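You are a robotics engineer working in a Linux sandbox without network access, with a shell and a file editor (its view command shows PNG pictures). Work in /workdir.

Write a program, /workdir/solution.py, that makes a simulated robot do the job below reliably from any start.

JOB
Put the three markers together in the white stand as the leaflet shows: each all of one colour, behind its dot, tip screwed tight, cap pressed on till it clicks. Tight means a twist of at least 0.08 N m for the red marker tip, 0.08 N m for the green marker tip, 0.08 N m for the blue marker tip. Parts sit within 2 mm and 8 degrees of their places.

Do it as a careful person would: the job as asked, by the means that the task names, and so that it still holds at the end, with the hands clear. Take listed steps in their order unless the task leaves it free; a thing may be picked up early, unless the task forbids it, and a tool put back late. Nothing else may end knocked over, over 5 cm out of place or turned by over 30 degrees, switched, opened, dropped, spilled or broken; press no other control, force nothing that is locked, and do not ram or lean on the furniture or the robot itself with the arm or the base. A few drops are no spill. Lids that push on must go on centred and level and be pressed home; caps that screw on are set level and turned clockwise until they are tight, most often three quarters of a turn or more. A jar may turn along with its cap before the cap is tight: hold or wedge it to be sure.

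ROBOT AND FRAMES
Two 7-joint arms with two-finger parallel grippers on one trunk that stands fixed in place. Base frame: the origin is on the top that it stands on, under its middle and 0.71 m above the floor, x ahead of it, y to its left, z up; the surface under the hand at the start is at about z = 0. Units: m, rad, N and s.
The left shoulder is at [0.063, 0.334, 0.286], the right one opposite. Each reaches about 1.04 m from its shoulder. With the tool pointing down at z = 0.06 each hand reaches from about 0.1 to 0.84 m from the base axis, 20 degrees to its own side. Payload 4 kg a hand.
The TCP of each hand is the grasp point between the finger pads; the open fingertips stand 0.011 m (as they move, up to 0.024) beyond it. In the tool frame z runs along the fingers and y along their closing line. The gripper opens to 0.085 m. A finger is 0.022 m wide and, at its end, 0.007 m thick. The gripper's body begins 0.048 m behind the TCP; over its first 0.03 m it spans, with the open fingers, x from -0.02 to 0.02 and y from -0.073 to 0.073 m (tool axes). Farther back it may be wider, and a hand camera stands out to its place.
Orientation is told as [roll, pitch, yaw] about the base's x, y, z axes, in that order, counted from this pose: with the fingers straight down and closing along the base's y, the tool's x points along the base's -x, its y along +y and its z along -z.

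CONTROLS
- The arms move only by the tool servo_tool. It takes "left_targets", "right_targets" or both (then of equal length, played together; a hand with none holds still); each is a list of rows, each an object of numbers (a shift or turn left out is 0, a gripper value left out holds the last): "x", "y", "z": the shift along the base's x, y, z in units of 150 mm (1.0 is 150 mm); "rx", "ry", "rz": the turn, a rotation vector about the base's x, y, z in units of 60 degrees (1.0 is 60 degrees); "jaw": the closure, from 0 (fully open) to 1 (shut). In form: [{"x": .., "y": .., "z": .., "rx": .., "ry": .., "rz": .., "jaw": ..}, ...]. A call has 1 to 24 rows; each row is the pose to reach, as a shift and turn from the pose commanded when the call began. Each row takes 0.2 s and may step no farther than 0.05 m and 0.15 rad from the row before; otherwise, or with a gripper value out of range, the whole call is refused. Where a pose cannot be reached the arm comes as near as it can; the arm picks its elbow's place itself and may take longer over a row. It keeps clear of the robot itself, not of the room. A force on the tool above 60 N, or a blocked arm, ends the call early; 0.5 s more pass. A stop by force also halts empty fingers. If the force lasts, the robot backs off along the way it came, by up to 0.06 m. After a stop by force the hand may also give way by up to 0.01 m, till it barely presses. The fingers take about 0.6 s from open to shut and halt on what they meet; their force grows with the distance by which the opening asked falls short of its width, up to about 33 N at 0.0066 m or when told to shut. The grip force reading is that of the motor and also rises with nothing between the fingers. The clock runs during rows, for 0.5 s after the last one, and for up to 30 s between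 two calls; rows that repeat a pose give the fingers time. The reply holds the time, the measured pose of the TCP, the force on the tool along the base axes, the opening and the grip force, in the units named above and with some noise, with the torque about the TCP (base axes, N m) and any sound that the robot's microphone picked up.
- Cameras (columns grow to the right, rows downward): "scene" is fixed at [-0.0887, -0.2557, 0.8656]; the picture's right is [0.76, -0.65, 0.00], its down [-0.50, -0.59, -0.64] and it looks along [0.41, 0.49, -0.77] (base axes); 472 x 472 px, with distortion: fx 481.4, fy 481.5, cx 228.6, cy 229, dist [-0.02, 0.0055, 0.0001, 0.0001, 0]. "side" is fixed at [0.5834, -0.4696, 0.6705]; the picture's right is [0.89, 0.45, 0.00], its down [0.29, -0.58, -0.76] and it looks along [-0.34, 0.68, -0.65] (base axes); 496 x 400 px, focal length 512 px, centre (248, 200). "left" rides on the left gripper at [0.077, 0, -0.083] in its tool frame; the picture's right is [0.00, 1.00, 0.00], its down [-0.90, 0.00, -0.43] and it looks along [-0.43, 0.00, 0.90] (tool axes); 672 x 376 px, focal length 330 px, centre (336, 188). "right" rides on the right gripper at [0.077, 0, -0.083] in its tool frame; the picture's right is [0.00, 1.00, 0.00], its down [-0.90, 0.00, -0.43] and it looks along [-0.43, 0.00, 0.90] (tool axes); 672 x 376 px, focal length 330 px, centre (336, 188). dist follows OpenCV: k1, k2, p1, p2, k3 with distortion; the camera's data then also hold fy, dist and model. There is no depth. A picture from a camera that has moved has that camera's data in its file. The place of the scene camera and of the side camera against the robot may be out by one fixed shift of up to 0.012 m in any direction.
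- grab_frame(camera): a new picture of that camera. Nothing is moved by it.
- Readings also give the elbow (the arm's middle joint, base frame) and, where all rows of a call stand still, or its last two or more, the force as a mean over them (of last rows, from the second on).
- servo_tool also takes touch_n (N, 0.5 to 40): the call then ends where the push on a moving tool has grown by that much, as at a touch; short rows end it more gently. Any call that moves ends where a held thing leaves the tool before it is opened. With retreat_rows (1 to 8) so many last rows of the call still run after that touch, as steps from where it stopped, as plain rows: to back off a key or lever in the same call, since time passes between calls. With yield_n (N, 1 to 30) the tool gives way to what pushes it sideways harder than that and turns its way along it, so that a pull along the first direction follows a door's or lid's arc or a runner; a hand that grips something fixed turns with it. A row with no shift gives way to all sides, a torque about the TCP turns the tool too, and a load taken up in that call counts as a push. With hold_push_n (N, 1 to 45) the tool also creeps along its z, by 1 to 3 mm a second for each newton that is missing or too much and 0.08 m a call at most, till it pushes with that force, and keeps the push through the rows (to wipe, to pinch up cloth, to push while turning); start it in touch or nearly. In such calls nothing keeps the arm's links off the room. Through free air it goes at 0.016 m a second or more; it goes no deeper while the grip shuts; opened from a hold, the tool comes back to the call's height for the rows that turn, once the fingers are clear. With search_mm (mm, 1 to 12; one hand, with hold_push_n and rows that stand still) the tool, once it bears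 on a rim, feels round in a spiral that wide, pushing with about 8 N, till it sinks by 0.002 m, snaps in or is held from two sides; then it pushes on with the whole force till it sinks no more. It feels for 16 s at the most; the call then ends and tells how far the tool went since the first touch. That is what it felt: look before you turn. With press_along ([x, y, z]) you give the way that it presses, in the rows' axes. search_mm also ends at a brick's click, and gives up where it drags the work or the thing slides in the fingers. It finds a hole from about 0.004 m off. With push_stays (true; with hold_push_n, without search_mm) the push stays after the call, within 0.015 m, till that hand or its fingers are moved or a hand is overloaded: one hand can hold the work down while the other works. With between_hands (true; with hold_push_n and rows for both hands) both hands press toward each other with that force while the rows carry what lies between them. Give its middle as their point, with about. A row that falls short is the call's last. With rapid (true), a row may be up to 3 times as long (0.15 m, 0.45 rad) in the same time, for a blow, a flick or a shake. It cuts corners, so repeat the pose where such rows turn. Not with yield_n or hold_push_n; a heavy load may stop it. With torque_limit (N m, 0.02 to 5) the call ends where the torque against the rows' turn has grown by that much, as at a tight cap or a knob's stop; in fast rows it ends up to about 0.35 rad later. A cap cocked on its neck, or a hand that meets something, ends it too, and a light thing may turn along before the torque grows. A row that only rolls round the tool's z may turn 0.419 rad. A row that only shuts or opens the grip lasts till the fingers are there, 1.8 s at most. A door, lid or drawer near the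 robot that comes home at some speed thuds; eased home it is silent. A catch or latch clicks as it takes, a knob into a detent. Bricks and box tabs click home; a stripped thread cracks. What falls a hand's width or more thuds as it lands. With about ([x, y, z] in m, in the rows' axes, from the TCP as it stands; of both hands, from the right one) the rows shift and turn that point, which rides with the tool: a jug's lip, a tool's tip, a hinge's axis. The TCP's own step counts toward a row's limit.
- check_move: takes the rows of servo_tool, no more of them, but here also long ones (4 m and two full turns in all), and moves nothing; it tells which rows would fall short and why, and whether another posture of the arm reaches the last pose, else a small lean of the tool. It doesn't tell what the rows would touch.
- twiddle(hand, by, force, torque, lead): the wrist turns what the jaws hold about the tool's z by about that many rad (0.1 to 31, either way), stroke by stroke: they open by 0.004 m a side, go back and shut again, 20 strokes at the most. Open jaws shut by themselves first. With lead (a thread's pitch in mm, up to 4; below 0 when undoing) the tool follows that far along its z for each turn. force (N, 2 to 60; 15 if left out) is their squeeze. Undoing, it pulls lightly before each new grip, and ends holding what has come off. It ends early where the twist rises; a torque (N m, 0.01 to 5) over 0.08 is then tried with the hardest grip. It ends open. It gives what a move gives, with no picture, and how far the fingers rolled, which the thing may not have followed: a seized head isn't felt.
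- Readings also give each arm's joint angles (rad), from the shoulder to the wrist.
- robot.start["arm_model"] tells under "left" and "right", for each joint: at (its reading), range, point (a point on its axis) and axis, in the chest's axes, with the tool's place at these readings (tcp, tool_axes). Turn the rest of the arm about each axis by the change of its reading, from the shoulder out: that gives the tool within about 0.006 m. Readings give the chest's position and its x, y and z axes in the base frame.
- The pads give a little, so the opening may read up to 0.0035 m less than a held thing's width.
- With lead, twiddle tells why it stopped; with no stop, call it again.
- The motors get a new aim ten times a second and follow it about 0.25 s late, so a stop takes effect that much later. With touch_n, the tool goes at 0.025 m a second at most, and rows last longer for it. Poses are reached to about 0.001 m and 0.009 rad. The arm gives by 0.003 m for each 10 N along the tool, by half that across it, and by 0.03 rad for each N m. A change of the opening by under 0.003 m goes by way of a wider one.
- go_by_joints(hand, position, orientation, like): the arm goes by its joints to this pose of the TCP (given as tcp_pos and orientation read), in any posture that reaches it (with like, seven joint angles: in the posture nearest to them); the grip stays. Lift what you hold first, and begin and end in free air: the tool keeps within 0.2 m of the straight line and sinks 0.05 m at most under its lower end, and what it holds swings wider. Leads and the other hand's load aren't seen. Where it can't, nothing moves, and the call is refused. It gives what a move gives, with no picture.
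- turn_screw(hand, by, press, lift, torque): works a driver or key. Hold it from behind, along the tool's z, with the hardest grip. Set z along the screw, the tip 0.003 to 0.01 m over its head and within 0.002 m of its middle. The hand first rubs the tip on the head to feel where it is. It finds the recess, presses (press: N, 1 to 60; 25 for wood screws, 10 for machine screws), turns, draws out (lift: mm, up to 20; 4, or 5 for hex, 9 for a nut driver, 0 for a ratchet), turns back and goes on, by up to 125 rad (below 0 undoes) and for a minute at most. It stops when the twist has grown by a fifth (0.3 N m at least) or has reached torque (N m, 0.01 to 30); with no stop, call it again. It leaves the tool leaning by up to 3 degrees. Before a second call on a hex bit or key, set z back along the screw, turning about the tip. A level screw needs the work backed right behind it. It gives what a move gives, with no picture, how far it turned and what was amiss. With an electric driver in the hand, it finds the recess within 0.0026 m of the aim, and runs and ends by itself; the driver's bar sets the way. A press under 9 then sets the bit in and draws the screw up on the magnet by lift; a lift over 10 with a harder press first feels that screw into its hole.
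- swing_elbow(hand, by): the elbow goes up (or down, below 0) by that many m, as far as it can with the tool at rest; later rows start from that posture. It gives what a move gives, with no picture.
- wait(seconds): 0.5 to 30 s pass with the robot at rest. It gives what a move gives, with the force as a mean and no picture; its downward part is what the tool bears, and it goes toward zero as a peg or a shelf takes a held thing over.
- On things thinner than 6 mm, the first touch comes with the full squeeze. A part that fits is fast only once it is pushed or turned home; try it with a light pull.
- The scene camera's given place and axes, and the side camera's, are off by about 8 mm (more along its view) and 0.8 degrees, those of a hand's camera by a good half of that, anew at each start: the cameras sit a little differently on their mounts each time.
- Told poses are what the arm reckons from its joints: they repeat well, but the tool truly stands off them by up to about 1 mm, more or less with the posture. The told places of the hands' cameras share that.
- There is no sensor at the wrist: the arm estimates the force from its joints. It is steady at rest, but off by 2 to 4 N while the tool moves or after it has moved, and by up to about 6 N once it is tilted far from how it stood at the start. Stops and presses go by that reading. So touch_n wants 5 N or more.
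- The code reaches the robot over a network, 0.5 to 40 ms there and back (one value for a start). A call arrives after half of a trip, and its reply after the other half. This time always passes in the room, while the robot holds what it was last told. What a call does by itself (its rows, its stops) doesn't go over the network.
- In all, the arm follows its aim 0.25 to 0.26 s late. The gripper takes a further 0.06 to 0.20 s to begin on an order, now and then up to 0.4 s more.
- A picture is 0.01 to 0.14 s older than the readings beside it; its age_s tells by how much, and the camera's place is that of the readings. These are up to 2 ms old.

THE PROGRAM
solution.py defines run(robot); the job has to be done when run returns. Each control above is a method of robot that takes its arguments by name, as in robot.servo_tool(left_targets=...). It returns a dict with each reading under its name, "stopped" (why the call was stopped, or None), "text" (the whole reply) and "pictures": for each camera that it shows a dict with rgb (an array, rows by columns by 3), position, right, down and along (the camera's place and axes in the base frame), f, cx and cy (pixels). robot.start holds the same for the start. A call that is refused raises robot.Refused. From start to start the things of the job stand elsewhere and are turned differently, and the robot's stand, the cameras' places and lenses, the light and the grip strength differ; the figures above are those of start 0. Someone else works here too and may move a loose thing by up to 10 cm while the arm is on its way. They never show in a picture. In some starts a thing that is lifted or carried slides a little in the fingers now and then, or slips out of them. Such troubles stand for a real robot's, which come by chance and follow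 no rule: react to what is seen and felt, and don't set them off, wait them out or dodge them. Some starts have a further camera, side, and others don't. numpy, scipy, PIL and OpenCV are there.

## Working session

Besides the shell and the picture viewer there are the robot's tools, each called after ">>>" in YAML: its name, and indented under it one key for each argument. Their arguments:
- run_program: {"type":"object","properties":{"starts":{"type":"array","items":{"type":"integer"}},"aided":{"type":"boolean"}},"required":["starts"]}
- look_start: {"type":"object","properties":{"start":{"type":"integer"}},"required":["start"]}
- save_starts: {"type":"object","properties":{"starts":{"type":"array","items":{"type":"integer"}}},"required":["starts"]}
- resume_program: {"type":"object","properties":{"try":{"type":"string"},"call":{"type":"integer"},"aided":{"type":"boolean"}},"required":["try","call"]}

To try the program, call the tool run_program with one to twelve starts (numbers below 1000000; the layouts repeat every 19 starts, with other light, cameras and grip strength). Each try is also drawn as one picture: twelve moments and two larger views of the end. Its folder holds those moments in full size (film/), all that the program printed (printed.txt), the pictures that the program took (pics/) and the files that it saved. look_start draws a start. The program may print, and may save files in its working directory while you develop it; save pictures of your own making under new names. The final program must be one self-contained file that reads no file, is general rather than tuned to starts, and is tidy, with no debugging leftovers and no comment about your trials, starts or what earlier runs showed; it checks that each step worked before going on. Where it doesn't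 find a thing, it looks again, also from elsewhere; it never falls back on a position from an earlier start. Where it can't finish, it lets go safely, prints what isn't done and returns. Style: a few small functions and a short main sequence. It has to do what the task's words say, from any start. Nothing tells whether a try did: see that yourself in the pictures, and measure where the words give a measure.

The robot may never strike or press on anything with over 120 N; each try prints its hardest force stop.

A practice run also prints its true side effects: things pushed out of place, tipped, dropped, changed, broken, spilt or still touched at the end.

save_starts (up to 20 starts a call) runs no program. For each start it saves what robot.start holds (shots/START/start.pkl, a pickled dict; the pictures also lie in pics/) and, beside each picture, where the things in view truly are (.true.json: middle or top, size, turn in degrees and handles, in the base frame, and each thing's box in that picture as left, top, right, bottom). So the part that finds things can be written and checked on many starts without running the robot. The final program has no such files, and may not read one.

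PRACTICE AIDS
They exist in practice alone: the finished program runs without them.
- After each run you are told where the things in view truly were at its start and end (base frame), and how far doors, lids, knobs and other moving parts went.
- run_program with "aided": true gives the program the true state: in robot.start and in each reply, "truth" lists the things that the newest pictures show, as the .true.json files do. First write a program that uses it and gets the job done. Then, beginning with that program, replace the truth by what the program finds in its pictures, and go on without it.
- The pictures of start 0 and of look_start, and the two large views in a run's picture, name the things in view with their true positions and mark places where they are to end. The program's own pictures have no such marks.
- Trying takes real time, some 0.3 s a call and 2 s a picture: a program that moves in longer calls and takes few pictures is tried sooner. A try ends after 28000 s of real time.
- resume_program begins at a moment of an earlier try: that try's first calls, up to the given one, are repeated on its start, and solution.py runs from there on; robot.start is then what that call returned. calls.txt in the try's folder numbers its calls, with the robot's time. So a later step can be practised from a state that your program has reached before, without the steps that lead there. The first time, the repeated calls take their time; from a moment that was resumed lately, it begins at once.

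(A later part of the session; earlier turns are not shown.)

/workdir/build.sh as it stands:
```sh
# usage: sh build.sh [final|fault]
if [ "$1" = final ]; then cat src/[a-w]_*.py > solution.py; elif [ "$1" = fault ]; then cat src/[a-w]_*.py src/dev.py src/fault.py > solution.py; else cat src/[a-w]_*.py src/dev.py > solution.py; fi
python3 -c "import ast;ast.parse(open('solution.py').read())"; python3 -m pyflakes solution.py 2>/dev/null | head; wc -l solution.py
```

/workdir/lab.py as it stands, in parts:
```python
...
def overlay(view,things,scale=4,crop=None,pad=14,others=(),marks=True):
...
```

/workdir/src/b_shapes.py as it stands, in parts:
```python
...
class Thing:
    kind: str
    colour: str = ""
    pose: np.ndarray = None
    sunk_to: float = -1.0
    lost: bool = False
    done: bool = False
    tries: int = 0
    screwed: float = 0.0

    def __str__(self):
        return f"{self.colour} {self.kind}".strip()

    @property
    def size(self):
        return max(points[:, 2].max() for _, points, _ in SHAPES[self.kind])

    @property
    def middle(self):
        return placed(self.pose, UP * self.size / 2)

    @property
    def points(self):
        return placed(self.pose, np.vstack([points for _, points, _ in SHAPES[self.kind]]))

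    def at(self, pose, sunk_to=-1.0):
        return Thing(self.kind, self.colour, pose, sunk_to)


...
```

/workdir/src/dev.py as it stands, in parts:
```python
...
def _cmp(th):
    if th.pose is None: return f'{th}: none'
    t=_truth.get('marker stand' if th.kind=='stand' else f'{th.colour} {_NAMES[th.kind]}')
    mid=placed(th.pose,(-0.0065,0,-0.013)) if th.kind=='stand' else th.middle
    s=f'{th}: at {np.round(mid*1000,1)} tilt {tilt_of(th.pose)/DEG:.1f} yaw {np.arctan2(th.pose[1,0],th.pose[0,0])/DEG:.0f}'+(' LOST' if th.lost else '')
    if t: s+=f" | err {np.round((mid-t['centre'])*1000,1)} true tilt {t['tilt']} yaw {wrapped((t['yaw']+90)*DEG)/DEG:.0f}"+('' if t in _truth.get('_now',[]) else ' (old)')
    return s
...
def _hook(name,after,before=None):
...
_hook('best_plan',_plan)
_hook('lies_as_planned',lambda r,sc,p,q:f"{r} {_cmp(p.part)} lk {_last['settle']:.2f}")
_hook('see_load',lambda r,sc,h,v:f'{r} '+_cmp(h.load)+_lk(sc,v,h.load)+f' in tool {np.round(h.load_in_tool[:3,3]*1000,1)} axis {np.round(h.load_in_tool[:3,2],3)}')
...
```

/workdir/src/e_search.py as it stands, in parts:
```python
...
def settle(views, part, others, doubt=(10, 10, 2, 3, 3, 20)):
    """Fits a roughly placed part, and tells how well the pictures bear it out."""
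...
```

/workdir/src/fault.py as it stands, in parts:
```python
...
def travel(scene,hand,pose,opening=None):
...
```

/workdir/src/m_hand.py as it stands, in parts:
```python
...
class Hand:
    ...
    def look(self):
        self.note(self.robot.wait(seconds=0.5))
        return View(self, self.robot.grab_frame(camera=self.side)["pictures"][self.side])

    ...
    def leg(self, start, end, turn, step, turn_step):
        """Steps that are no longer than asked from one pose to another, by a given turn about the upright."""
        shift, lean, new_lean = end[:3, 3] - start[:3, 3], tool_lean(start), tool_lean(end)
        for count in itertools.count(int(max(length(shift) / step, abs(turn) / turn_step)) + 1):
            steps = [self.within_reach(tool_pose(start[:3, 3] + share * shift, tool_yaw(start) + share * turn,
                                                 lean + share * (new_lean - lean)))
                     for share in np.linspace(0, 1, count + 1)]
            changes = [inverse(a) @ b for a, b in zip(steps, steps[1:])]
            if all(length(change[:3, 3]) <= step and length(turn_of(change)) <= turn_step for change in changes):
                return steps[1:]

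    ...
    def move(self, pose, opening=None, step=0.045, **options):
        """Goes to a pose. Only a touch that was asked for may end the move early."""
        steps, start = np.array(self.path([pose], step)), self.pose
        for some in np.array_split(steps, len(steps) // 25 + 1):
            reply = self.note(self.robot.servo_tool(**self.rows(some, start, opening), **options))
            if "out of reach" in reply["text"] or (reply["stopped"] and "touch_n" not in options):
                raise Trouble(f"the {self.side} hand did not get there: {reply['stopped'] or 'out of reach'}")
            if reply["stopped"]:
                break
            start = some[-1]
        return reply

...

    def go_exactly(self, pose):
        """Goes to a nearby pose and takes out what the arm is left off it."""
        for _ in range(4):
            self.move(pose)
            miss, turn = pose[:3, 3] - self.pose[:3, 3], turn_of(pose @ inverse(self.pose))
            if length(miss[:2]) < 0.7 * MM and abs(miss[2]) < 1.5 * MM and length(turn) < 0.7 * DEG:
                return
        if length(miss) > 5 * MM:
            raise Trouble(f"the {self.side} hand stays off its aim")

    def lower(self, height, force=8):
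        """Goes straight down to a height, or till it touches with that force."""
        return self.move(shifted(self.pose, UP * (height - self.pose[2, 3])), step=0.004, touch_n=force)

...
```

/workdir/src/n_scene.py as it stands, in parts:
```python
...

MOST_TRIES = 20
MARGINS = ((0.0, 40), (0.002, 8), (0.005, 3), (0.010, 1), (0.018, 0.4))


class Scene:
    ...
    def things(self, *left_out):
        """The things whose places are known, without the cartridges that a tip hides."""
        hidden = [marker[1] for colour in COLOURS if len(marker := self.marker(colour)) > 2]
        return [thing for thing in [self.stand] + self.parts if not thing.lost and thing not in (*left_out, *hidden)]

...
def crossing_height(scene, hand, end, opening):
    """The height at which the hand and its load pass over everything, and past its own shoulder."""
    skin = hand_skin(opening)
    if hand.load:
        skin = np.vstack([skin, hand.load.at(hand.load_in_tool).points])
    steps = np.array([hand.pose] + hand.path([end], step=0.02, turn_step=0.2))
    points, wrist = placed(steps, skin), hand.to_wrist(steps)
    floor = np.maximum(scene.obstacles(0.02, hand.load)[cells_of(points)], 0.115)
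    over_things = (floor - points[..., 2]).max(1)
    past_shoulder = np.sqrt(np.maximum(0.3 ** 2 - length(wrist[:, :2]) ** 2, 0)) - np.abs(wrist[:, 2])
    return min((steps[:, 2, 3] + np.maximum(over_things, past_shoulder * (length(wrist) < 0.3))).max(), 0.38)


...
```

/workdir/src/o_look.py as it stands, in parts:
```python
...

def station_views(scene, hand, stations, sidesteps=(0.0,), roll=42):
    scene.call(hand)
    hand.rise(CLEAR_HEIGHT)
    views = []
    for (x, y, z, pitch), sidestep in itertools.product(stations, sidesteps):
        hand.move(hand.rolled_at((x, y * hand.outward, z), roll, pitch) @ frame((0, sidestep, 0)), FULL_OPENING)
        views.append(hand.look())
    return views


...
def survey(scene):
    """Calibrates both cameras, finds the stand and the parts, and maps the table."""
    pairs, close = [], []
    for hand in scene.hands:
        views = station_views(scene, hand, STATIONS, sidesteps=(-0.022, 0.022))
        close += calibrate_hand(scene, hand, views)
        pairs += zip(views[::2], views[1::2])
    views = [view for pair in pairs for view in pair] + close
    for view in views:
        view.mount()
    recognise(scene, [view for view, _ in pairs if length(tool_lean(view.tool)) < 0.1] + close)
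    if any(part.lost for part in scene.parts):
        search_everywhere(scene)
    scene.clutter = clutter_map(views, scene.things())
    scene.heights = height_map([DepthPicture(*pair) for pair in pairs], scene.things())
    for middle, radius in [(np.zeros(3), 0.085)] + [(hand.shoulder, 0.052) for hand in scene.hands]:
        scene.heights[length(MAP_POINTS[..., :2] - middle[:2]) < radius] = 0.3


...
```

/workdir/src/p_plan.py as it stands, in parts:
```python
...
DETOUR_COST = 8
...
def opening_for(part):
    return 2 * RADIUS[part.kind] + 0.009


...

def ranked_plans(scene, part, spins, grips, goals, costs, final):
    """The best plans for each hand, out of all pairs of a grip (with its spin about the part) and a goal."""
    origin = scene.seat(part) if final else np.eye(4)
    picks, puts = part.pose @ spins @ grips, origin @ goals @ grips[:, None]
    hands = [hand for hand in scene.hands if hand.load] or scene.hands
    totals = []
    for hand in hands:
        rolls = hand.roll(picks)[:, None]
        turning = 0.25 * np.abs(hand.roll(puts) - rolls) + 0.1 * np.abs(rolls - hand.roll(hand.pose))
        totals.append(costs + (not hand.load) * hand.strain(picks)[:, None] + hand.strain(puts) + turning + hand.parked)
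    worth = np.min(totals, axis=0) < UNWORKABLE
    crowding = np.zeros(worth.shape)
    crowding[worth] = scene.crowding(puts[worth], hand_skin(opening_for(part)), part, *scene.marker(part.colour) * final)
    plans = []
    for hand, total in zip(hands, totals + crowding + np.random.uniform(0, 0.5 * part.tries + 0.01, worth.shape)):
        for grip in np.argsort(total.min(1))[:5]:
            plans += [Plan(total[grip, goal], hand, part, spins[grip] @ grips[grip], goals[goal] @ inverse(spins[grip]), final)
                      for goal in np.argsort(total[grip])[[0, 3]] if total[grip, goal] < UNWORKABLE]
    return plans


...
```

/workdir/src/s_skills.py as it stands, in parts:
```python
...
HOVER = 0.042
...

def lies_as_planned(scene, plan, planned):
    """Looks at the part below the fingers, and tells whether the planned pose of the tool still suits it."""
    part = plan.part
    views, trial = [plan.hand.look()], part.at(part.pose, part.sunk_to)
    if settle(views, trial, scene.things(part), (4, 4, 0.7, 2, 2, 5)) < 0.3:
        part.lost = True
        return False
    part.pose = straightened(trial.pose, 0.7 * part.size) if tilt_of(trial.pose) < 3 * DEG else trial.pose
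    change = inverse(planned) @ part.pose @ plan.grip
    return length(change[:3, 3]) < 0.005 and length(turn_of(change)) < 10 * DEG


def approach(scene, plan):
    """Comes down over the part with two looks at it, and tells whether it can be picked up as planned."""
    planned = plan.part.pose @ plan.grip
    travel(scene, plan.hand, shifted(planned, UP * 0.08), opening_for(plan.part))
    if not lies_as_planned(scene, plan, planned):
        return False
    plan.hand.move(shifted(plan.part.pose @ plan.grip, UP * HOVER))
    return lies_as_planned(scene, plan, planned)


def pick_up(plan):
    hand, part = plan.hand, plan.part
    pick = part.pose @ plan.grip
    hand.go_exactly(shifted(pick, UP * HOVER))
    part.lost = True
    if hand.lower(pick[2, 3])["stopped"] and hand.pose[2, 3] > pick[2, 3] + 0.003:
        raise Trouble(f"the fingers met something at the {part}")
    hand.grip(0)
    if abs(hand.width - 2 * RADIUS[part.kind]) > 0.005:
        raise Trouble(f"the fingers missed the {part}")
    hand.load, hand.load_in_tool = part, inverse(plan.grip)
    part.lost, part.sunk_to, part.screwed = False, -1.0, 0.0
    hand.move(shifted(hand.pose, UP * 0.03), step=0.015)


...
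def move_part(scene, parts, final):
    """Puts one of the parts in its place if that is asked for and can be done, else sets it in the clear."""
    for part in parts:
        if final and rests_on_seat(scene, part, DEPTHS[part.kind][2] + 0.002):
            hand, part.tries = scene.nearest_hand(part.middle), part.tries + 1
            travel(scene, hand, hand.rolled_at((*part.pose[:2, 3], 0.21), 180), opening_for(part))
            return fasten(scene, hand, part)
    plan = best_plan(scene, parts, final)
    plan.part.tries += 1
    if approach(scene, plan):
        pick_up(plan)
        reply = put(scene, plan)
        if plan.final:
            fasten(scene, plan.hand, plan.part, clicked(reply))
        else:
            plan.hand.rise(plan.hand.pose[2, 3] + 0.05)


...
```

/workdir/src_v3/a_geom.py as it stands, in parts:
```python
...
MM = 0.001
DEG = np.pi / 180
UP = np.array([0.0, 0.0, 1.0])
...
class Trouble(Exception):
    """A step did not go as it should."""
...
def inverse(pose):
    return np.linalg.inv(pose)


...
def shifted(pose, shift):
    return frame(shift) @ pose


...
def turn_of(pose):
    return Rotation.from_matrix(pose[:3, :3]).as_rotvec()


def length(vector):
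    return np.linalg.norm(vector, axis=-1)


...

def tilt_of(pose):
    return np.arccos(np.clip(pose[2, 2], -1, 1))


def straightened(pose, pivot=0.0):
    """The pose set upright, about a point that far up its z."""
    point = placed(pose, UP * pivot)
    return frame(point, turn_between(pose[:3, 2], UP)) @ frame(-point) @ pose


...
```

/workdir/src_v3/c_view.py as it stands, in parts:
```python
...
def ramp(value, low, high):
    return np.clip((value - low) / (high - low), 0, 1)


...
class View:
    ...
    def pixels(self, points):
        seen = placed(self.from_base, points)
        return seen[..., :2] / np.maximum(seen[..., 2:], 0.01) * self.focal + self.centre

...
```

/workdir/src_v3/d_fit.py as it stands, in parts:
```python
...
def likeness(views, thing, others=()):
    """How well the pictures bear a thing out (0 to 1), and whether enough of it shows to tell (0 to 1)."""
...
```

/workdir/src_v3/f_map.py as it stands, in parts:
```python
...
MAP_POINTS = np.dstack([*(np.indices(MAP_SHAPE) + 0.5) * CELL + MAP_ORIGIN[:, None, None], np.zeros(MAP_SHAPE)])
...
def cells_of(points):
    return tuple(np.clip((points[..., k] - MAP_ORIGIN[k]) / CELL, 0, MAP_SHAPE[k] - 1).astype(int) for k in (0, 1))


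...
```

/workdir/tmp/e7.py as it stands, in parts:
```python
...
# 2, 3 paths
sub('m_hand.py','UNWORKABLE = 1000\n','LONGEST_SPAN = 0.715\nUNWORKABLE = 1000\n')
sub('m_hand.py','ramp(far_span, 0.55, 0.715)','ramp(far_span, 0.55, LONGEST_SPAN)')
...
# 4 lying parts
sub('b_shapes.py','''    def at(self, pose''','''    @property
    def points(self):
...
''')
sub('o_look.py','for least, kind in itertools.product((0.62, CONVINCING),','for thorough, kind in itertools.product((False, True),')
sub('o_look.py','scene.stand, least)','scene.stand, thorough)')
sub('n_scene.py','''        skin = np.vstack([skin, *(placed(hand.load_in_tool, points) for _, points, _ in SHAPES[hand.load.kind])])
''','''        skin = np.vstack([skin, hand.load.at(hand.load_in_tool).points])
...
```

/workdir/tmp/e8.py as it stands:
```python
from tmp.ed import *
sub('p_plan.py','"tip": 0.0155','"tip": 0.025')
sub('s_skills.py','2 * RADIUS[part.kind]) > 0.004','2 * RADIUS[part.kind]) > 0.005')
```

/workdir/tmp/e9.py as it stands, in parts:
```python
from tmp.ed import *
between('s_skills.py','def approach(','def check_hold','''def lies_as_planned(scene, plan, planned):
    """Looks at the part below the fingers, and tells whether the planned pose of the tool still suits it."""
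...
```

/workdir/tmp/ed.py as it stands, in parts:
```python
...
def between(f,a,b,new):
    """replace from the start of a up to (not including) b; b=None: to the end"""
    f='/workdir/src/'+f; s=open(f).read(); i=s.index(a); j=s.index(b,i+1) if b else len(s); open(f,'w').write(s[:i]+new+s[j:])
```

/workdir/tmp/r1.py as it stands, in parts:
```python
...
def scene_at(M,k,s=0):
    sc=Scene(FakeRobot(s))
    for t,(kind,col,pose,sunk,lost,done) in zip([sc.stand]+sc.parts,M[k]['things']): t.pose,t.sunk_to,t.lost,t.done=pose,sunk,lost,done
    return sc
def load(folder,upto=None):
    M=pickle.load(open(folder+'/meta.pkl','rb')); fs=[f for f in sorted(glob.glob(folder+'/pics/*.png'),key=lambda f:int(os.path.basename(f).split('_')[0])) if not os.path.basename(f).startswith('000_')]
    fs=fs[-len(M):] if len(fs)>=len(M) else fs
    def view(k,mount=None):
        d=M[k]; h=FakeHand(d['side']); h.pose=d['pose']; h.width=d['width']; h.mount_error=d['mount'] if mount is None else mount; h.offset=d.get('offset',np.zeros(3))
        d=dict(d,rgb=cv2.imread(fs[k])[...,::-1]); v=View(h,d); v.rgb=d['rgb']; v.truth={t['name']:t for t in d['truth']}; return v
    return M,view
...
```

```bash
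cd /workdir && grep -h -B3 "!! .*out of reach" runs/016_start11[12]/log.txt | cut -c1-420 | head -40; grep -B14 -A3 "green cartridge slipped" runs/016_start111/log.txt | cut -c1-220 | head -30
```

```text
      . mv l 458.0 [0.4443, 0.0422, 0.1981] [0, 0, 40] F [-0.7, -1.5, 0.6] w 0.0248 j 0.3 0.6 -0.6 1.5 0.4 1.1 1.5 ez 0.64  
      . mv l 458.7 [0.4434, 0.0422, 0.179] [0, -1, 40] F [0.0, -1.6, -0.4] w 0.0248 j 0.3 0.6 -0.6 1.6 0.4 1.1 1.5 ez 0.63  
      . view 57
  lies_as_planned (0.0s) True green cartridge: at [444.2  42.2  49.5] tilt 0.0 yaw -5 | err [-0.8  0.2  0.5] true tilt 0 yaw 0 lk 0.85
      . mv l 460.5 [0.4443, 0.0419, 0.142] [0, 0, 41] F [1.8, -0.1, 0.7] w 0.0248 j 0.3 0.7 -0.6 1.6 0.4 1.0 1.4 ez 0.62  
      . view 58
  lies_as_planned (0.0s) True green cartridge: at [443.9  42.2  49.3] tilt 0.0 yaw -4 | err [-1.1  0.2  0.3] true tilt 0 yaw 0 lk 0.79
      . mv l 462.3 [0.4442, 0.0426, 0.1413] [0, 0, 41] F [1.8, -0.7, 1.9] w 0.0248 j 0.3 0.7 -0.6 1.6 0.4 1.0 1.4 ez 0.62  
      . mv l 465.1 [0.4443, 0.0423, 0.0998] [0, 0, 41] F [0.3, -1.8, 1.8] w 0.0248 j 0.3 0.7 -0.5 1.7 0.5 0.9 1.4 ez 0.61 {'touch_n': 8} 
      . mv l 466.0 [0.4443, 0.0423, 0.0996] [0, 0, 41] F [0.3, -2.0, 1.8] w 0.016 j 0.3 0.7 -0.5 1.7 0.5 0.9 1.4 ez 0.61  
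      . mv l 467.1 [0.4434, 0.0426, 0.1301] [0, 0, 41] F [0.4, -1.4, -0.4] w 0.016 j 0.3 0.7 -0.6 1.6 0.4 1.0 1.4 ez 0.62  
      . mv l 468.4 [0.4433, 0.0418, 0.2853] [0, 0, 41] F [-0.9, -3.1, -0.2] w 0.016 j 0.2 0.5 -0.7 1.4 0.3 1.4 1.5 ez 0.66  
      . mv l 469.8 [0.3035, 0.0114, 0.2853] [0, 0, 30] F [0.8, -0.5, 2.4] w 0.0 j 0.4 0.3 -0.8 1.6 0.2 1.3 1.5 ez 0.68  ['heard: thud']
      . view 59
  !! put the green cartridge slipped out of the fingers
      . mv l 473.0 [0.3049, 0.0115, 0.285] [0, 0, 30] F [0.4, -1.6, 2.3] w 0.0349 j 0.3 0.3 -0.8 1.6 0.2 1.3 1.5 ez 0.68  
  recover (0.0s) ok
      . mv l 474.6 [0.3046, 0.0112, 0.2853] [0, 0, 7] F [-0.8, -1.2, 1.6] w 0.0853 j 0.3 0.4 -0.9 1.6 0.3 1.3 1.8 ez 0.68  
```

```bash
cd /workdir && grep -A22 "blue barrel try 4 cost" runs/016_start104/log.txt | cut -c1-200 | head -12; grep -A14 "blue barrel try 6 cost" runs/016_start104/log.txt | cut -c1-220; grep -h -B2 "out of reach" runs/016_start11[12]/log.txt | cut -c1-400 | head -30
```

```text
  best_plan (0.5s) blue barrel try 4 cost 12.9 left final=False pick[0.5208 0.5077 0.0274] roll 246 lean 45 gz 0.081 put[0.51   0.4109 0.081 ] roll 288 lean 45 goaltilt 0
      . mv l 196.8 [0.5209, 0.5071, 0.2699] [1, -45, -70] F [1.1, 1.5, -0.6] w 0.0355 j -0.8 0.7 -0.1 1.4 -0.6 1.5 -1.0 ez 0.62  
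      . mv l 198.1 [0.5206, 0.5083, 0.1067] [0, -45, -69] F [0.6, 0.6, -0.4] w 0.0355 j -0.8 0.9 -0.1 1.5 -0.7 1.2 -0.8 ez 0.55  
      . view 41
  lies_as_planned (0.1s) False blue barrel: at [532.2 477.4  13.3] tilt 90.0 yaw -159 LOST | err [-0.8  0.4  0.3] true tilt 90 yaw -70 lk 0.00
      . mv l 200.6 [0.5202, 0.5084, 0.2703] [0, -45, -69] F [1.3, 0.6, -0.8] w 0.0355 j -0.8 0.7 -0.1 1.3 -0.6 1.5 -1.0 ez 0.62  
      . mv l 202.7 [0.4606, 0.4002, 0.269] [0, 0, -51] F [0.7, 0.7, 0.0] w 0.0848 j -0.1 0.3 0.1 1.7 -0.0 1.2 -2.0 ez 0.69  
      . view 42
      . mv l 207.3 [0.4599, 0.3993, 0.2689] [0, 0, -171] F [1.1, -0.8, 0.2] w 0.0848 j -0.4 0.3 -0.2 1.7 0.1 1.2 -0.1 ez 0.69  
      . view 43
      . mv l 211.8 [0.4604, 0.4009, 0.2705] [0, 0, 69] F [0.3, -0.6, -0.6] w 0.0848 j -0.7 0.3 -0.6 1.6 0.2 1.2 1.9 ez 0.68  
      . view 44
  best_plan (0.5s) blue barrel try 6 cost 12.7 left final=False pick[0.527  0.4907 0.0272] roll 68 lean 45 gz 0.063 put[0.475  0.4109 0.0628] roll 109 lean 45 goaltilt 0
      . mv l 216.1 [0.5267, 0.4906, 0.2697] [0, 45, 111] F [1.4, 1.2, -0.2] w 0.0348 j -1.1 0.7 -0.6 1.4 -0.4 1.4 1.9 ez 0.6  
      . mv l 217.4 [0.528, 0.4904, 0.1061] [0, 45, 110] F [0.9, 1.4, -0.7] w 0.0348 j -1.1 1.0 -0.6 1.5 -0.3 1.0 2.1 ez 0.53  
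      . view 45
  lies_as_planned (0.1s) True blue barrel: at [532.3 477.1  12.3] tilt 89.9 yaw -159 | err [-0.7  0.1 -0.7] true tilt 90 yaw -70 lk 0.96
      . mv l 219.2 [0.5275, 0.4891, 0.0706] [0, 45, 111] F [-0.3, 0.7, 6.5] w 0.0348 j -1.1 1.0 -0.5 1.5 -0.3 1.0 2.1 ez 0.51  
      . view 46
  lies_as_planned (0.1s) True blue barrel: at [532.1 477.4  12.4] tilt 89.5 yaw -160 | err [-0.9  0.4 -0.6] true tilt 90 yaw -70 lk 0.92
      . mv l 221.0 [0.5273, 0.4901, 0.0703] [1, 44, 111] F [-0.2, -2.0, 10.2] w 0.0348 j -1.1 1.0 -0.5 1.5 -0.3 1.0 2.1 ez 0.51  
      . mv l 221.7 [0.5275, 0.4903, 0.07] [0, 44, 110] F [-1.2, -2.3, 13.8] w 0.0348 j -1.1 1.0 -0.5 1.5 -0.3 1.0 2.1 ez 0.51  
      . mv l 222.4 [0.5279, 0.4901, 0.07] [0, 44, 111] F [-2.0, -2.5, 17.3] w 0.0348 j -1.1 1.0 -0.5 1.5 -0.3 1.0 2.1 ez 0.51  
      . mv l 223.2 [0.5271, 0.4903, 0.0696] [0, 44, 111] F [-2.2, -3.5, 20.5] w 0.0348 j -1.1 1.0 -0.5 1.5 -0.3 1.0 2.1 ez 0.51  
      . mv l 224.2 [0.5283, 0.4908, 0.0693] [0, 43, 111] F [1.7, 1.0, 0.5] w 0.0348 j -1.0 1.0 -0.5 1.5 -0.3 1.0 2.1 ez 0.51 {'touch_n': 8} ['stopped in row 3 (left hand): TOUCH']
  !! pick_up the fingers met something at the blue barrel
      . mv l 226.0 [0.5281, 0.4907, 0.0694] [0, 44, 111] F [1.6, 1.1, -0.1] w 0.0348 j -1.1 1.0 -0.5 1.5 -0.3 1.0 2.1 ez 0.51  
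  best_plan (0.5s) blue cartridge try 3 cost 160.0 right final=False pick[0.0819 0.0271 0.0355] roll 165 lean 42 gz 0.093 put[0.4322 0.3415 0.0926] roll 178 lean 45 goaltilt 0
      . mv r 281.9 [0.0879, 0.0187, 0.3464] [0, -41, -120] F [-2.5, 0.6, -2.2] w 0.0248 j 1.0 0.7 -0.8 1.1 0.0 2.0 -0.7 ez 0.61  
      . mv r 282.6 [0.0879, 0.0189, 0.3459] [0, -42, -120] F [-2.8, 0.5, -2.1] w 0.0248 j 1.0 0.7 -0.8 1.1 0.0 2.0 -0.7 ez 0.61  ['right hand out of reach, approached as far as the arm can: row 1 (row 1: joint 6 at its end (1 is at the shoulder); short by 0.01 m and 0.052 rad)']
--
      . check right ['every row is in reach']
  best_plan (0.5s) blue cartridge try 4 cost 159.9 right final=False pick[0.0819 0.0271 0.0355] roll 165 lean 42 gz 0.093 put[0.4615 0.2072 0.0926] roll 146 lean 45 goaltilt 0
      . mv r 286.4 [0.0874, 0.0199, 0.3463] [0, -41, -120] F [-3.5, 1.2, -1.9] w 0.0252 j 1.0 0.7 -0.7 1.1 0.0 2.1 -0.7 ez 0.61  ['right hand out of reach, approached as far as the arm can: row 1 (row 1: joint 6 at its end (1 is at the shoulder); short by 0.008 m and 0.035 rad)']
--
      . check left ['every row is in reach']
  best_plan (0.5s) green barrel try 2 cost 23.7 left final=False pick[ 0.3312 -0.1274  0.034 ] roll 156 lean 30 gz 0.024 put[ 0.492  -0.3346  0.0242] roll 220 lean 60 goaltilt 0
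      . mv l 209.5 [0.3298, -0.1237, 0.2687] [-4, -28, 96] F [0.1, -1.5, 0.4] w 0.0356 j 1.3 1.0 0.4 0.6 -0.1 2.0 0.5 ez 0.52  ['left hand out of reach, approached as far as the arm can: row 20 (row 20: joint 6 at its end (1 is at the shoulder); short by 0.003 m and 0.105 rad)']
--
      . check left ['every row is in reach']
  best_plan (0.5s) green barrel try 3 cost 23.0 left final=False pick[ 0.3312 -0.1274  0.034 ] roll 156 lean 30 gz 0.024 put[ 0.492  -0.3346  0.0242] roll 220 lean 60 goaltilt 0
      . mv l 212.5 [0.3298, -0.1234, 0.2681] [-3, -29, 94] F [-0.4, -1.2, 0.8] w 0.0356 j 1.3 1.0 0.4 0.6 -0.0 2.1 0.6 ez 0.52  ['left hand out of reach, approached as far as the arm can: row 1 (row 1: joint 6 at its end (1 is at the shoulder); short by 0.002 m and 0.07 rad)']
--
      . check left ['every row is in reach']
  best_plan (0.5s) green barrel try 4 cost 24.2 left final=False pick[ 0.3312 -0.1274  0.034 ] roll 156 lean 30 gz 0.024 put[ 0.527  -0.3346  0.0242] roll 216 lean 60 goaltilt 0
      . mv l 215.6 [0.3298, -0.1225, 0.2681] [-2, -29, 92] F [-1.2, -0.1, -0.5] w 0.0356 j 1.3 1.0 0.4 0.6 -0.0 2.0 0.6 ez 0.52  ['left hand out of reach, approached as far as the arm can: row 1 (row 1: joint 6 at its end (1 is at the shoulder); short by 0.001 m and 0.052 rad)']
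```

```bash
cd /workdir && cat > tmp/v10.py <<'EOF'
exec(open('tmp/r1.py').read().split("if __name__")[0])
M,view=load(sys.argv[1]); ims=[]
for k in map(int,sys.argv[3:]):
    v=view(k); sc=scene_at(M,k); p=next(p for p in sc.parts if str(p)==sys.argv[2])
    ims.append(overlay(v,[p],scale=1)); print(k,likeness([v],p,sc.things(p)),v.pixels(p.middle))
cv2.imwrite('tmp/a.png',np.hstack(ims))
EOF
./py tmp/v10.py runs/016_start104 "blue barrel" 41 45
```

```text
41 (np.float64(0.0), 1) [344.466 112.437]
45 (np.float64(0.9326036402927489), 1) [341.528 274.121]
```

View /workdir/tmp/a.png

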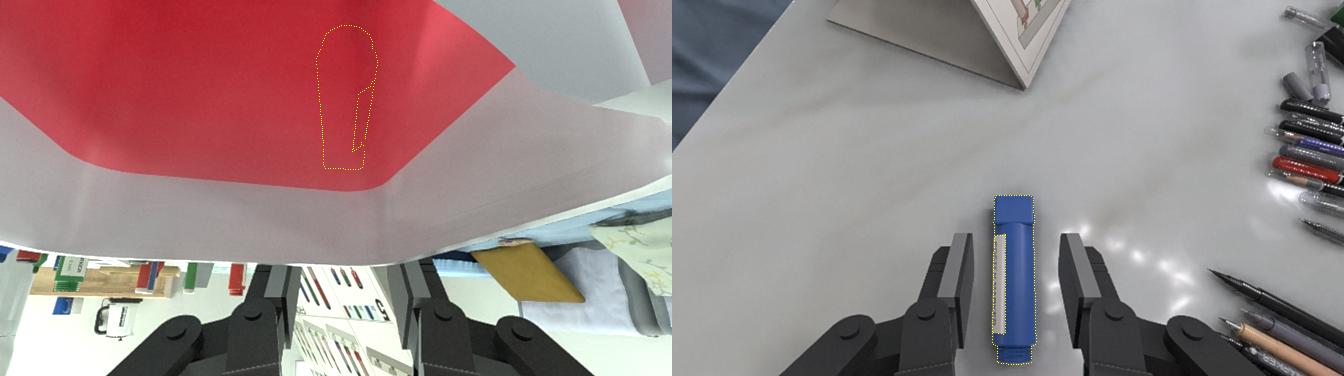

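```bash
cd /workdir && cat > tmp/e10.py <<'EOF'
from tmp.ed import *
sub('b_shapes.py','    tries: int = 0\n','    tries: int = 0\n    tried_picks: tuple = ()\n')
sub('p_plan.py','''    hands = [hand for hand in scene.hands if hand.load] or scene.hands
''','''    costs = costs + repeat_costs(part, picks)[:, None]
    hands = [hand for hand in scene.hands if hand.load] or scene.hands
''')
sub('p_plan.py','def ranked_plans(','''def repeat_costs(part, picks):
    """A cost for each pose of the tool that is like one in which the part could not be picked up."""
    changes = inverse(np.reshape(part.tried_picks, (-1, 1, 4, 4))) @ picks
    alike = ramp(np.trace(changes[..., :3, :3], axis1=2, axis2=3), 1.5, 3) * (length(changes[..., :3, 3]) < 0.04)
    return DETOUR_COST * alike.sum(0)


def ranked_plans(''')
sub('s_skills.py','''    plan.part.tries += 1
    if approach''','''    plan.part.tries += 1
    plan.part.tried_picks += (plan.part.pose @ plan.grip,)
    if approach''')
sub('s_skills.py','part.lost, part.sunk_to, part.screwed = False, -1.0, 0.0','part.lost, part.sunk_to, part.screwed, part.tried_picks = False, -1.0, 0.0, ()')
sub('s_skills.py','''    plan.hand.move(shifted(plan.part.pose @ plan.grip, UP * HOVER))
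''','''    come_down(plan, planned[2, 3] + HOVER)
''')
sub('s_skills.py','''    if hand.lower(pick[2, 3])["stopped"] and hand.pose[2, 3] > pick[2, 3] + 0.003:
        raise Trouble(f"the fingers met something at the {part}")
''','''    come_down(plan, pick[2, 3])
''')
sub('s_skills.py','def approach(scene','''def come_down(plan, height):
    if plan.hand.lower(height)["stopped"] and plan.hand.pose[2, 3] > height + 0.003:
        plan.part.lost = True
        raise Trouble(f"the hand met something at the {plan.part}")


def approach(scene''')
between('m_hand.py','''            if "out of reach" in''','            start = some[-1]','''            if reply["stopped"] and "touch_n" in options:
                break
            if reply["stopped"] or not is_near(self.pose, some[-1], 0.02, 15):
                raise Trouble(f"the {self.side} hand did not get there: {reply['stopped'] or 'out of reach'}")
''')
between('m_hand.py','    def go_exactly','    def lower','''    def go_exactly(self, pose):
        """Goes to a nearby pose and takes out what the arm is left off it."""
        for _ in range(4):
            self.move(pose)
            if is_near(self.pose, pose, 1.7 * MM, 0.7) and length(self.pose[:2, 3] - pose[:2, 3]) < 0.7 * MM:
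                return
        if not is_near(self.pose, pose, 5 * MM, 3):
            raise Trouble(f"the {self.side} hand stays off its aim")

''')
sub('a_geom.py','def tilt_of(','''def is_near(pose, other, distance, degrees):
    change = inverse(pose) @ other
    return length(change[:3, 3]) <= distance and length(turn_of(change)) <= degrees * DEG


def tilt_of(''')
sub('m_hand.py','''            changes = [inverse(a) @ b for a, b in zip(steps, steps[1:])]
            if all(length(change[:3, 3]) <= step and length(turn_of(change)) <= turn_step for change in changes):
''','''            if all(is_near(a, b, step, turn_step / DEG) for a, b in zip(steps, steps[1:])):
''')
sub('s_skills.py','''    change = inverse(planned) @ part.pose @ plan.grip
    return length(change[:3, 3]) < 0.005 and length(turn_of(change)) < 10 * DEG
''','''    return is_near(part.pose @ plan.grip, planned, 0.005, 10)
''')
sub('o_look.py','''    for middle, radius in''','''    scene.heights[np.abs(MAP_POINTS[..., 1]) > SURVEYED_TO] = UNSEEN_HEIGHT
    for middle, radius in''')
sub('o_look.py','''

def station_views''','''SURVEYED_TO = 0.52


def station_views''')
sub('n_scene.py','MOST_TRIES = 20\n','MOST_TRIES = 20\nUNSEEN_HEIGHT = 0.115  # what is reckoned with where a thing may stand that no picture has shown\n')
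sub('n_scene.py','[cells_of(points)], 0.115)','[cells_of(points)], UNSEEN_HEIGHT)')
EOF
./py tmp/e10.py; sed -n 1,14p src/o_look.py; cat > tmp/st2.py <<'EOF'
import re,glob,numpy as np,collections
D=collections.defaultdict(list)
for f in glob.glob('/workdir/runs/016_*/log.txt'):
    n=0
    for l in open(f):
        if l.startswith('  best_plan'): n=0
        if (m:=re.match(r'  lies_as_planned \S+ True \w+ (\w+):.*tilt (\S+) yaw.*err \[(.*?)\] true tilt (\d+).* lk (\S+)',l)):
            n+=1; D[m[1],int(m[4])>30,n].append([*map(float,m[3].split()),float(m[5])])
for k in sorted(D):
    a=np.array(D[k]); print(k,len(a),'xy rms',np.sqrt((a[:,:2]**2).sum(1).mean()).round(2),'max',np.hypot(a[:,0],a[:,1]).max().round(1),'z',a[:,2].mean().round(2),a[:,2].std().round(2),'lk',a[:,3].mean().round(2),a[:,3].min())
EOF
./py tmp/st2.py; grep -h -B3 -A8 "press_home" runs/016_*/log.txt | cut -c1-200 | head -30
```

```text
# ---------------------------------------------------------------- looking around

# Each station: x, y toward the hand's own side, z, and the forward pitch of the fingers.
STATIONS = ((0.38, 0.25, 0.33, 0), (0.2, 0.25, 0.33, 0), (0.2, 0.06, 0.33, 0), (0.38, 0.06, 0.33, 0), (0.42, 0.12, 0.38, 40))
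# Each look at the stand for calibration: the wrist's roll, z and pitch.
CALIBRATION_LOOKS = ((50, 0.17, 0), (120, 0.17, -20), (190, 0.17, 0), (260, 0.15, 0))
SURVEYED_TO = 0.52


def station_views(scene, hand, stations, sidesteps=(0.0,), roll=42):
    scene.call(hand)
    hand.rise(CLEAR_HEIGHT)
('barrel', False, 1) 28 xy rms 0.83 max 1.7 z -1.03 0.59 lk 0.84 0.66
('barrel', False, 2) 27 xy rms 0.97 max 2.4 z -1.02 0.71 lk 0.86 0.68
('barrel', True, 1) 11 xy rms 0.9 max 1.3 z -0.35 0.43 lk 0.93 0.86
('barrel', True, 2) 10 xy rms 0.98 max 1.7 z -0.38 0.53 lk 0.89 0.79
('cap', False, 1) 22 xy rms 0.64 max 1.3 z -0.22 0.51 lk 0.79 0.6
('cap', False, 2) 22 xy rms 0.71 max 1.5 z -0.28 0.5 lk 0.81 0.71
('cartridge', False, 1) 26 xy rms 1.0 max 3.0 z -0.08 0.32 lk 0.86 0.4
('cartridge', False, 2) 26 xy rms 1.37 max 3.3 z -0.12 0.33 lk 0.9 0.7
('cartridge', True, 1) 10 xy rms 3.47 max 10.6 z 1.18 2.83 lk 0.89 0.64
('cartridge', True, 2) 10 xy rms 4.31 max 13.3 z 0.96 2.7 lk 0.86 0.51
('tip', False, 1) 23 xy rms 0.85 max 1.8 z -1.04 1.35 lk 0.78 0.66
('tip', False, 2) 23 xy rms 0.93 max 2.4 z -1.14 1.22 lk 0.8 0.67
('tip', True, 1) 2 xy rms 1.76 max 2.4 z -3.3 3.2 lk 0.91 0.86
('tip', True, 2) 2 xy rms 1.9 max 2.6 z -2.95 2.65 lk 0.87 0.8
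      . mv r 720.5 [0.3062, 0.1175, 0.2102] [0, -1, -60] F [0.5, 1.9, 1.3] w 0.0 j 0.7 0.6 -0.6 1.4 0.4 1.2 0.7 ez 0.63  
      . mv r 721.2 [0.3058, 0.1177, 0.2091] [0, 0, -60] F [2.0, 1.4, -0.5] w 0.0 j 0.7 0.6 -0.6 1.4 0.3 1.2 0.8 ez 0.63  
      . mv r 723.3 [0.308, 0.1195, 0.1934] [1, 0, -60] F [1.9, -0.7, 23.9] w 0.0 j 0.7 0.6 -0.6 1.4 0.4 1.2 0.7 ez 0.62 {'touch_n': 25} ['heard: snap']
  press_home (0.0s) ok
      . mv r 724.2 [0.3059, 0.1174, 0.2307] [0, 0, -60] F [0.5, 1.1, 0.7] w 0.0 j 0.7 0.6 -0.6 1.4 0.3 1.3 0.8 ez 0.63  
      . mv r 724.9 [0.3062, 0.1174, 0.2697] [0, 0, -60] F [0.9, 1.2, -1.0] w 0.0 j 0.7 0.6 -0.6 1.3 0.3 1.4 0.8 ez 0.64  
      . mv r 726.2 [0.3067, 0.0601, 0.2716] [0, 0, -31] F [0.9, 1.2, 0.9] w 0.0851 j 0.5 0.5 -0.7 1.5 0.3 1.3 1.3 ez 0.66  
      . view 75
      . mv r 732.4 [0.3062, 0.0598, 0.2711] [0, 0, 148] F [0.3, 3.2, -0.3] w 0.0851 j 1.0 0.4 -0.0 1.5 0.0 1.3 -1.6 ez 0.67  
      . view 76
  seen_at_seat (0.0s) True red cap: at [304.3 118.2 149. ] tilt 0.1 yaw -90 | err [-0.7  0.2 -0. ] true tilt 0 yaw -50 lk 0.85/1.0 off [-0.2 -0.  -0. ]
  seen_at_seat (0.0s) True green cap: at [304.6  60.2 148.8] tilt 0.1 yaw 90 | err [-0.4  0.2 -0.2] true tilt 0 yaw 59 lk 0.83/1.0 off [ 0.2  0.  -0.2]
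--
      . mv r 937.7 [0.2548, 0.0014, 0.2101] [0, 1, -60] F [1.0, -0.7, -1.5] w 0.0 j 0.7 0.3 -0.4 1.8 0.1 1.0 0.9 ez 0.69  
      . mv r 938.5 [0.2554, 0.0019, 0.2102] [0, 0, -60] F [0.7, 0.3, 0.2] w 0.0 j 0.7 0.3 -0.4 1.8 0.1 1.0 0.9 ez 0.69  
      . mv r 940.8 [0.257, 0.0027, 0.1931] [0, 0, -60] F [2.6, -1.9, 0.8] w 0.0 j 0.7 0.3 -0.4 1.9 0.2 1.0 0.9 ez 0.68 {'touch_n': 25} ['heard: snap', 'stopped in row 8 (right hand): TOUCH']
  press_home (0.0s) ok
      . mv r 941.9 [0.2554, 0.0018, 0.2428] [0, 0, -60] F [2.0, -0.5, 0.2] w 0.0 j 0.7 0.3 -0.4 1.8 0.1 1.1 0.9 ez 0.69  
      . check right ['every row is in reach']
  best_plan (0.1s) red cap try 0 cost 2.3 right final=True pick[0.1815 0.1071 0.052 ] roll 251 lean 0 gz 0.036 put[0.2543 0.118  0.164 ] roll 233 lean 0 goaltilt 0
  ** FAULT belief red cap: at [132.4 161.1  37. ] tilt 0.4 yaw -18 | err [-49.6  54.1   0. ] true tilt 0 yaw 88
      . mv r 943.6 [0.1332, 0.1611, 0.2425] [0, -1, -48] F [1.1, 0.3, -0.7] w 0.0348 j 1.1 0.6 -0.5 1.4 0.3 1.3 0.7 ez 0.65  
      . mv r 944.7 [0.1341, 0.1593, 0.1324] [-1, 0, -48] F [1.2, 0.3, 0.3] w 0.0348 j 1.1 0.7 -0.5 1.6 0.3 1.0 0.6 ez 0.62  
      . view 97
  lies_as_planned (0.0s) False red cap: at [132.4 161.1  37. ] tilt 0.4 yaw -18 LOST | err [-49.6  54.1   0. ] true tilt 0 yaw 88 lk 0.00
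--
      . mv r 824.0 [0.3055, 0.0671, 0.2102] [0, 1, -60] F [-1.4, -0.3, 1.2] w 0.0 j 0.9 0.5 -0.1 1.6 0.1 1.1 1.0 ez 0.66  
      . mv r 824.7 [0.3055, 0.0672, 0.2101] [0, 0, -60] F [-2.0, -0.2, 1.9] w 0.0 j 0.9 0.5 -0.1 1.6 0.1 1.1 1.0 ez 0.66  
      . mv r 827.3 [0.3068, 0.0694, 0.1941] [1, 0, -60] F [-1.2, 0.0, 1.2] w 0.0 j 0.9 0.5 -0.1 1.6 0.1 1.0 1.0 ez 0.66 {'touch_n': 25} ['heard: snap', 'stopped in row 8 (right hand): TOUCH']
  press_home (0.0s) ok
```

```bash
cd /workdir && cat > tmp/e11.py <<'EOF'
from tmp.ed import *
between('s_skills.py','def lies_as_planned','def come_down','''def pose_below(scene, hand, part):
    """The pose of a part as a look from just above it has it."""
    views, trial = [hand.look()], part.at(part.pose, part.sunk_to)
    if settle(views, trial, scene.things(part), (4, 4, 0.7, 2, 2, 5)) < 0.3:
        part.lost = True
        raise Trouble(f"the {part} does not show where it was")
    return straightened(trial.pose, 0.7 * part.size) if tilt_of(trial.pose) < 3 * DEG else trial.pose


''')
between('s_skills.py','def approach(','def pick_up','''def approach(scene, plan):
    """Comes down over the part with two looks at it, and tells whether it lies as the plan has it."""
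    hand, part = plan.hand, plan.part
    planned = part.pose @ plan.grip
    travel(scene, hand, shifted(planned, UP * 0.08), opening_for(part))
    part.pose = pose_below(scene, hand, part)
    if not is_near(part.pose @ plan.grip, planned, 0.005, 10):
        return False
    come_down(plan, planned[2, 3] + HOVER)
    return is_near(pose_below(scene, hand, part) @ plan.grip, part.pose @ plan.grip, 0.005, 20)


''')
sub('dev.py',"""_hook('lies_as_planned',lambda r,sc,p,q:f"{r} {_cmp(p.part)} lk""","""_hook('approach',lambda r,sc,p:None if r else 'False')
_hook('pose_below',lambda r,sc,h,p:f"{_cmp(p.at(r))} lk""")
EOF
./py tmp/e11.py; sh build.sh fault; grep -v "^      \." runs/016_start114/log.txt | grep "blue cartridge\|!!\|FAULT" | cut -c1-215 | sed -n 4,60p
```

```text
1628 solution.py
  best_plan (0.2s) blue cartridge try 0 cost 0.6 right final=True pick[0.3771 0.0279 0.1001] roll 206 lean 1 gz 0.095 put[0.3054 0.002  0.139 ] roll 291 lean 0 goaltilt 0
  lies_as_planned (0.0s) True blue cartridge: at [377.9  27.3  49.2] tilt 0.0 yaw -1 | err [ 0.9 -0.7  0.2] true tilt 0 yaw 0 lk 0.40
  lies_as_planned (0.0s) True blue cartridge: at [376.7  25.3  49.4] tilt 3.9 yaw -0 | err [-0.3 -2.7  0.4] true tilt 0 yaw 0 lk 0.73
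  ** FAULT drop blue cartridge at [0.3356 0.013  0.2864]
  !! put made-up slip
  seen_at_seat (0.0s) False blue cartridge: at [328.6  10.5 235.3] tilt 1.5 yaw 60 LOST | err [-76.4   7.5 211.3] true tilt 90 yaw -11 lk 0.00/1.0 off [ 22.8   7.4 147.3]
  notice_changes (0.0s) ['blue cartridge']
  find_again (0.5s) blue cartridge: at [405.4   2.8  24. ] tilt 89.0 yaw -180 | err [ 0.4 -0.2 -0. ] true tilt 90 yaw -11
  best_plan (0.5s) blue cartridge try 2 cost 26.8 right final=False pick[ 0.4273 -0.0014  0.0436] roll 307 lean 1 gz 0.022 put[ 0.545 -0.367  0.028] roll 274 lean 0 goaltilt 90
  ** FAULT belief blue cartridge: at [434.5 -92.4  24. ] tilt 89.0 yaw 149 | err [ 29.5 -95.4  -0. ] true tilt 90 yaw -11
  lies_as_planned (0.0s) False blue cartridge: at [434.5 -92.4  24. ] tilt 89.0 yaw 149 LOST | err [ 29.5 -95.4  -0. ] true tilt 90 yaw -11 lk 0.00
  seen_at_seat (0.0s) False blue cartridge: at [434.5 -92.4  24. ] tilt 89.0 yaw 149 LOST | err [ 29.5 -95.4  -0. ] true tilt 90 yaw -11 lk 0.00/1.0 off [ 161.3 -123.8  -20.8]
  notice_changes (0.0s) ['blue cartridge']
  find_again (0.4s) blue cartridge: at [405.2   3.1  24.1] tilt 89.3 yaw -58 | err [0.2 0.1 0.1] true tilt 90 yaw -11
  best_plan (0.4s) blue cartridge try 4 cost 17.1 right final=False pick[ 0.4338 -0.0026  0.0429] roll 142 lean 44 gz 0.073 put[ 0.5291 -0.0208  0.0734] roll 93 lean 45 goaltilt 0
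  lies_as_planned (0.0s) True blue cartridge: at [405.6   2.9  24.1] tilt 89.8 yaw -85 | err [ 0.6 -0.1  0.1] true tilt 90 yaw -11 lk 0.94
  lies_as_planned (0.0s) True blue cartridge: at [405.4   2.8  23.9] tilt 89.8 yaw -86 | err [ 0.4 -0.2 -0.1] true tilt 90 yaw -11 lk 0.83
  ** FAULT drop blue cartridge at [ 0.4896 -0.0133  0.1926]
  !! put made-up slip
  seen_at_seat (0.0s) False blue cartridge: at [497.4 -18.8 158. ] tilt 30.5 yaw -29 LOST | err [-77.6  14.2 150. ] true tilt 90 yaw -161 lk 0.01/1.0 off [169.8 -15.8  76.1]
  notice_changes (0.0s) ['blue cartridge']
  find_again (0.5s) blue cartridge: at [575.6 -33.3   7.8] tilt 89.4 yaw -145 | err [ 0.6 -0.3 -0.2] true tilt 90 yaw -161
  best_plan (0.4s) blue cartridge try 6 cost 18.9 right final=False pick[ 0.5593 -0.0389  0.0287] roll 164 lean 29 gz 0.061 put[ 0.5346 -0.293   0.0615] roll 89 lean 60 goaltilt 0
  ** FAULT belief blue cartridge: at [ 591.6 -130.2    7.8] tilt 89.4 yaw 177 | err [ 16.6 -97.2  -0.2] true tilt 90 yaw -161
  lies_as_planned (0.0s) False blue cartridge: at [ 591.6 -130.2    7.8] tilt 89.4 yaw 177 LOST | err [ 16.6 -97.2  -0.2] true tilt 90 yaw -161 lk 0.00
  seen_at_seat (0.0s) False blue cartridge: at [ 591.6 -130.2    7.8] tilt 89.4 yaw 177 LOST | err [ 16.6 -97.2  -0.2] true tilt 90 yaw -161 lk 0.00/1.0 off [ 326.9 -146.4  -36.7]
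  notice_changes (0.0s) ['blue cartridge']
  find_again (0.5s) blue cartridge: at [575.9 -33.3   7.6] tilt 90.7 yaw -151 | err [ 0.9 -0.3 -0.4] true tilt 90 yaw -161
  best_plan (0.5s) blue cartridge try 8 cost 38.6 right final=False pick[ 0.5502 -0.0423  0.0279] roll 168 lean 1 gz 0.016 put[ 0.5238 -0.2862  0.028 ] roll 54 lean 0 goaltilt 90
  ** FAULT belief blue cartridge: at [585.2 -54.    7.6] tilt 90.7 yaw -139 | err [ 10.2 -21.   -0.4] true tilt 90 yaw -161
  lies_as_planned (0.0s) False blue cartridge: at [585.2 -54.    7.6] tilt 90.7 yaw -139 LOST | err [ 10.2 -21.   -0.4] true tilt 90 yaw -161 lk 0.00
  seen_at_seat (0.0s) False blue cartridge: at [585.2 -54.    7.6] tilt 90.7 yaw -139 LOST | err [ 10.2 -21.   -0.4] true tilt 90 yaw -161 lk 0.00/1.0 off [241.2 -78.8 -35.9]
  notice_changes (0.1s) ['blue cartridge']
  find_again (0.5s) blue cartridge: at [575.6 -33.2   7.7] tilt 89.5 yaw -98 | err [ 0.6 -0.2 -0.3] true tilt 90 yaw -161
  best_plan (0.5s) blue cartridge try 10 cost 18.7 right final=False pick[ 0.5593 -0.0388  0.0287] roll 164 lean 29 gz 0.061 put[ 0.545  -0.2958  0.0615] roll 115 lean 60 goaltilt 0
  lies_as_planned (0.0s) True blue cartridge: at [575.1 -33.6   7.6] tilt 89.1 yaw -110 | err [ 0.1 -0.6 -0.4] true tilt 90 yaw -161 lk 0.95
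  lies_as_planned (0.1s) True blue cartridge: at [574.9 -33.8   7.6] tilt 89.9 yaw -75 | err [-0.1 -0.8 -0.4] true tilt 90 yaw -161 lk 0.95
  see_load (0.0s) True blue cartridge: at [ 545.  -274.   130.8] tilt 0.3 yaw 91 | err [ 0.  -1.  -0.2] true tilt 180 yaw 88 lk 0.80/1.0 in tool [42.1 -0.1 49.3] axis [-0.868  0.004 -0.497]
  put (0.1s) blue cartridge released
  best_plan (0.2s) blue cartridge try 11 cost 0.5 right final=True pick[ 0.545 -0.275  0.095] roll 279 lean 0 gz 0.095 put[0.3062 0.0022 0.139 ] roll 276 lean 0 goaltilt 0
  lies_as_planned (0.0s) True blue cartridge: at [ 545.5 -273.9   43.9] tilt 0.0 yaw 92 | err [ 0.5  0.1 -0.1] true tilt 180 yaw 88 lk 0.65
  lies_as_planned (0.0s) True blue cartridge: at [ 545.5 -274.1   43.8] tilt 0.0 yaw 92 | err [ 0.5 -0.1 -0.2] true tilt 180 yaw 88 lk 0.72
  see_load (0.1s) True blue cartridge: at [307.4   2.8 234.8] tilt 0.4 yaw 135 | err [ 0.4 -0.2  0.8] true tilt 180 yaw 131 lk 0.57/1.0 in tool [-0.7  0.4 94.4] axis [ 0.005  0.    -1.   ]
  put (0.2s) blue cartridge released
  ** FAULT belief stand: at [204.8  67.8  29. ] tilt 0.0 yaw 11 | err [-94.2   7.8   0. ] true tilt 0 yaw 0
  seen_at_seat (0.0s) True blue cartridge: at [305.5   1.8  88. ] tilt 0.0 yaw 90 | err [ 1.5 -0.2 -0. ] true tilt 180 yaw 134 lk 0.00/0.0 off [0. 0. 0.]
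  ** FAULT belief blue tip: at [183.7 191.6  39.5] tilt 0.2 yaw -35 | err [-52.3  38.6  -0.5] true tilt 0 yaw 136
```

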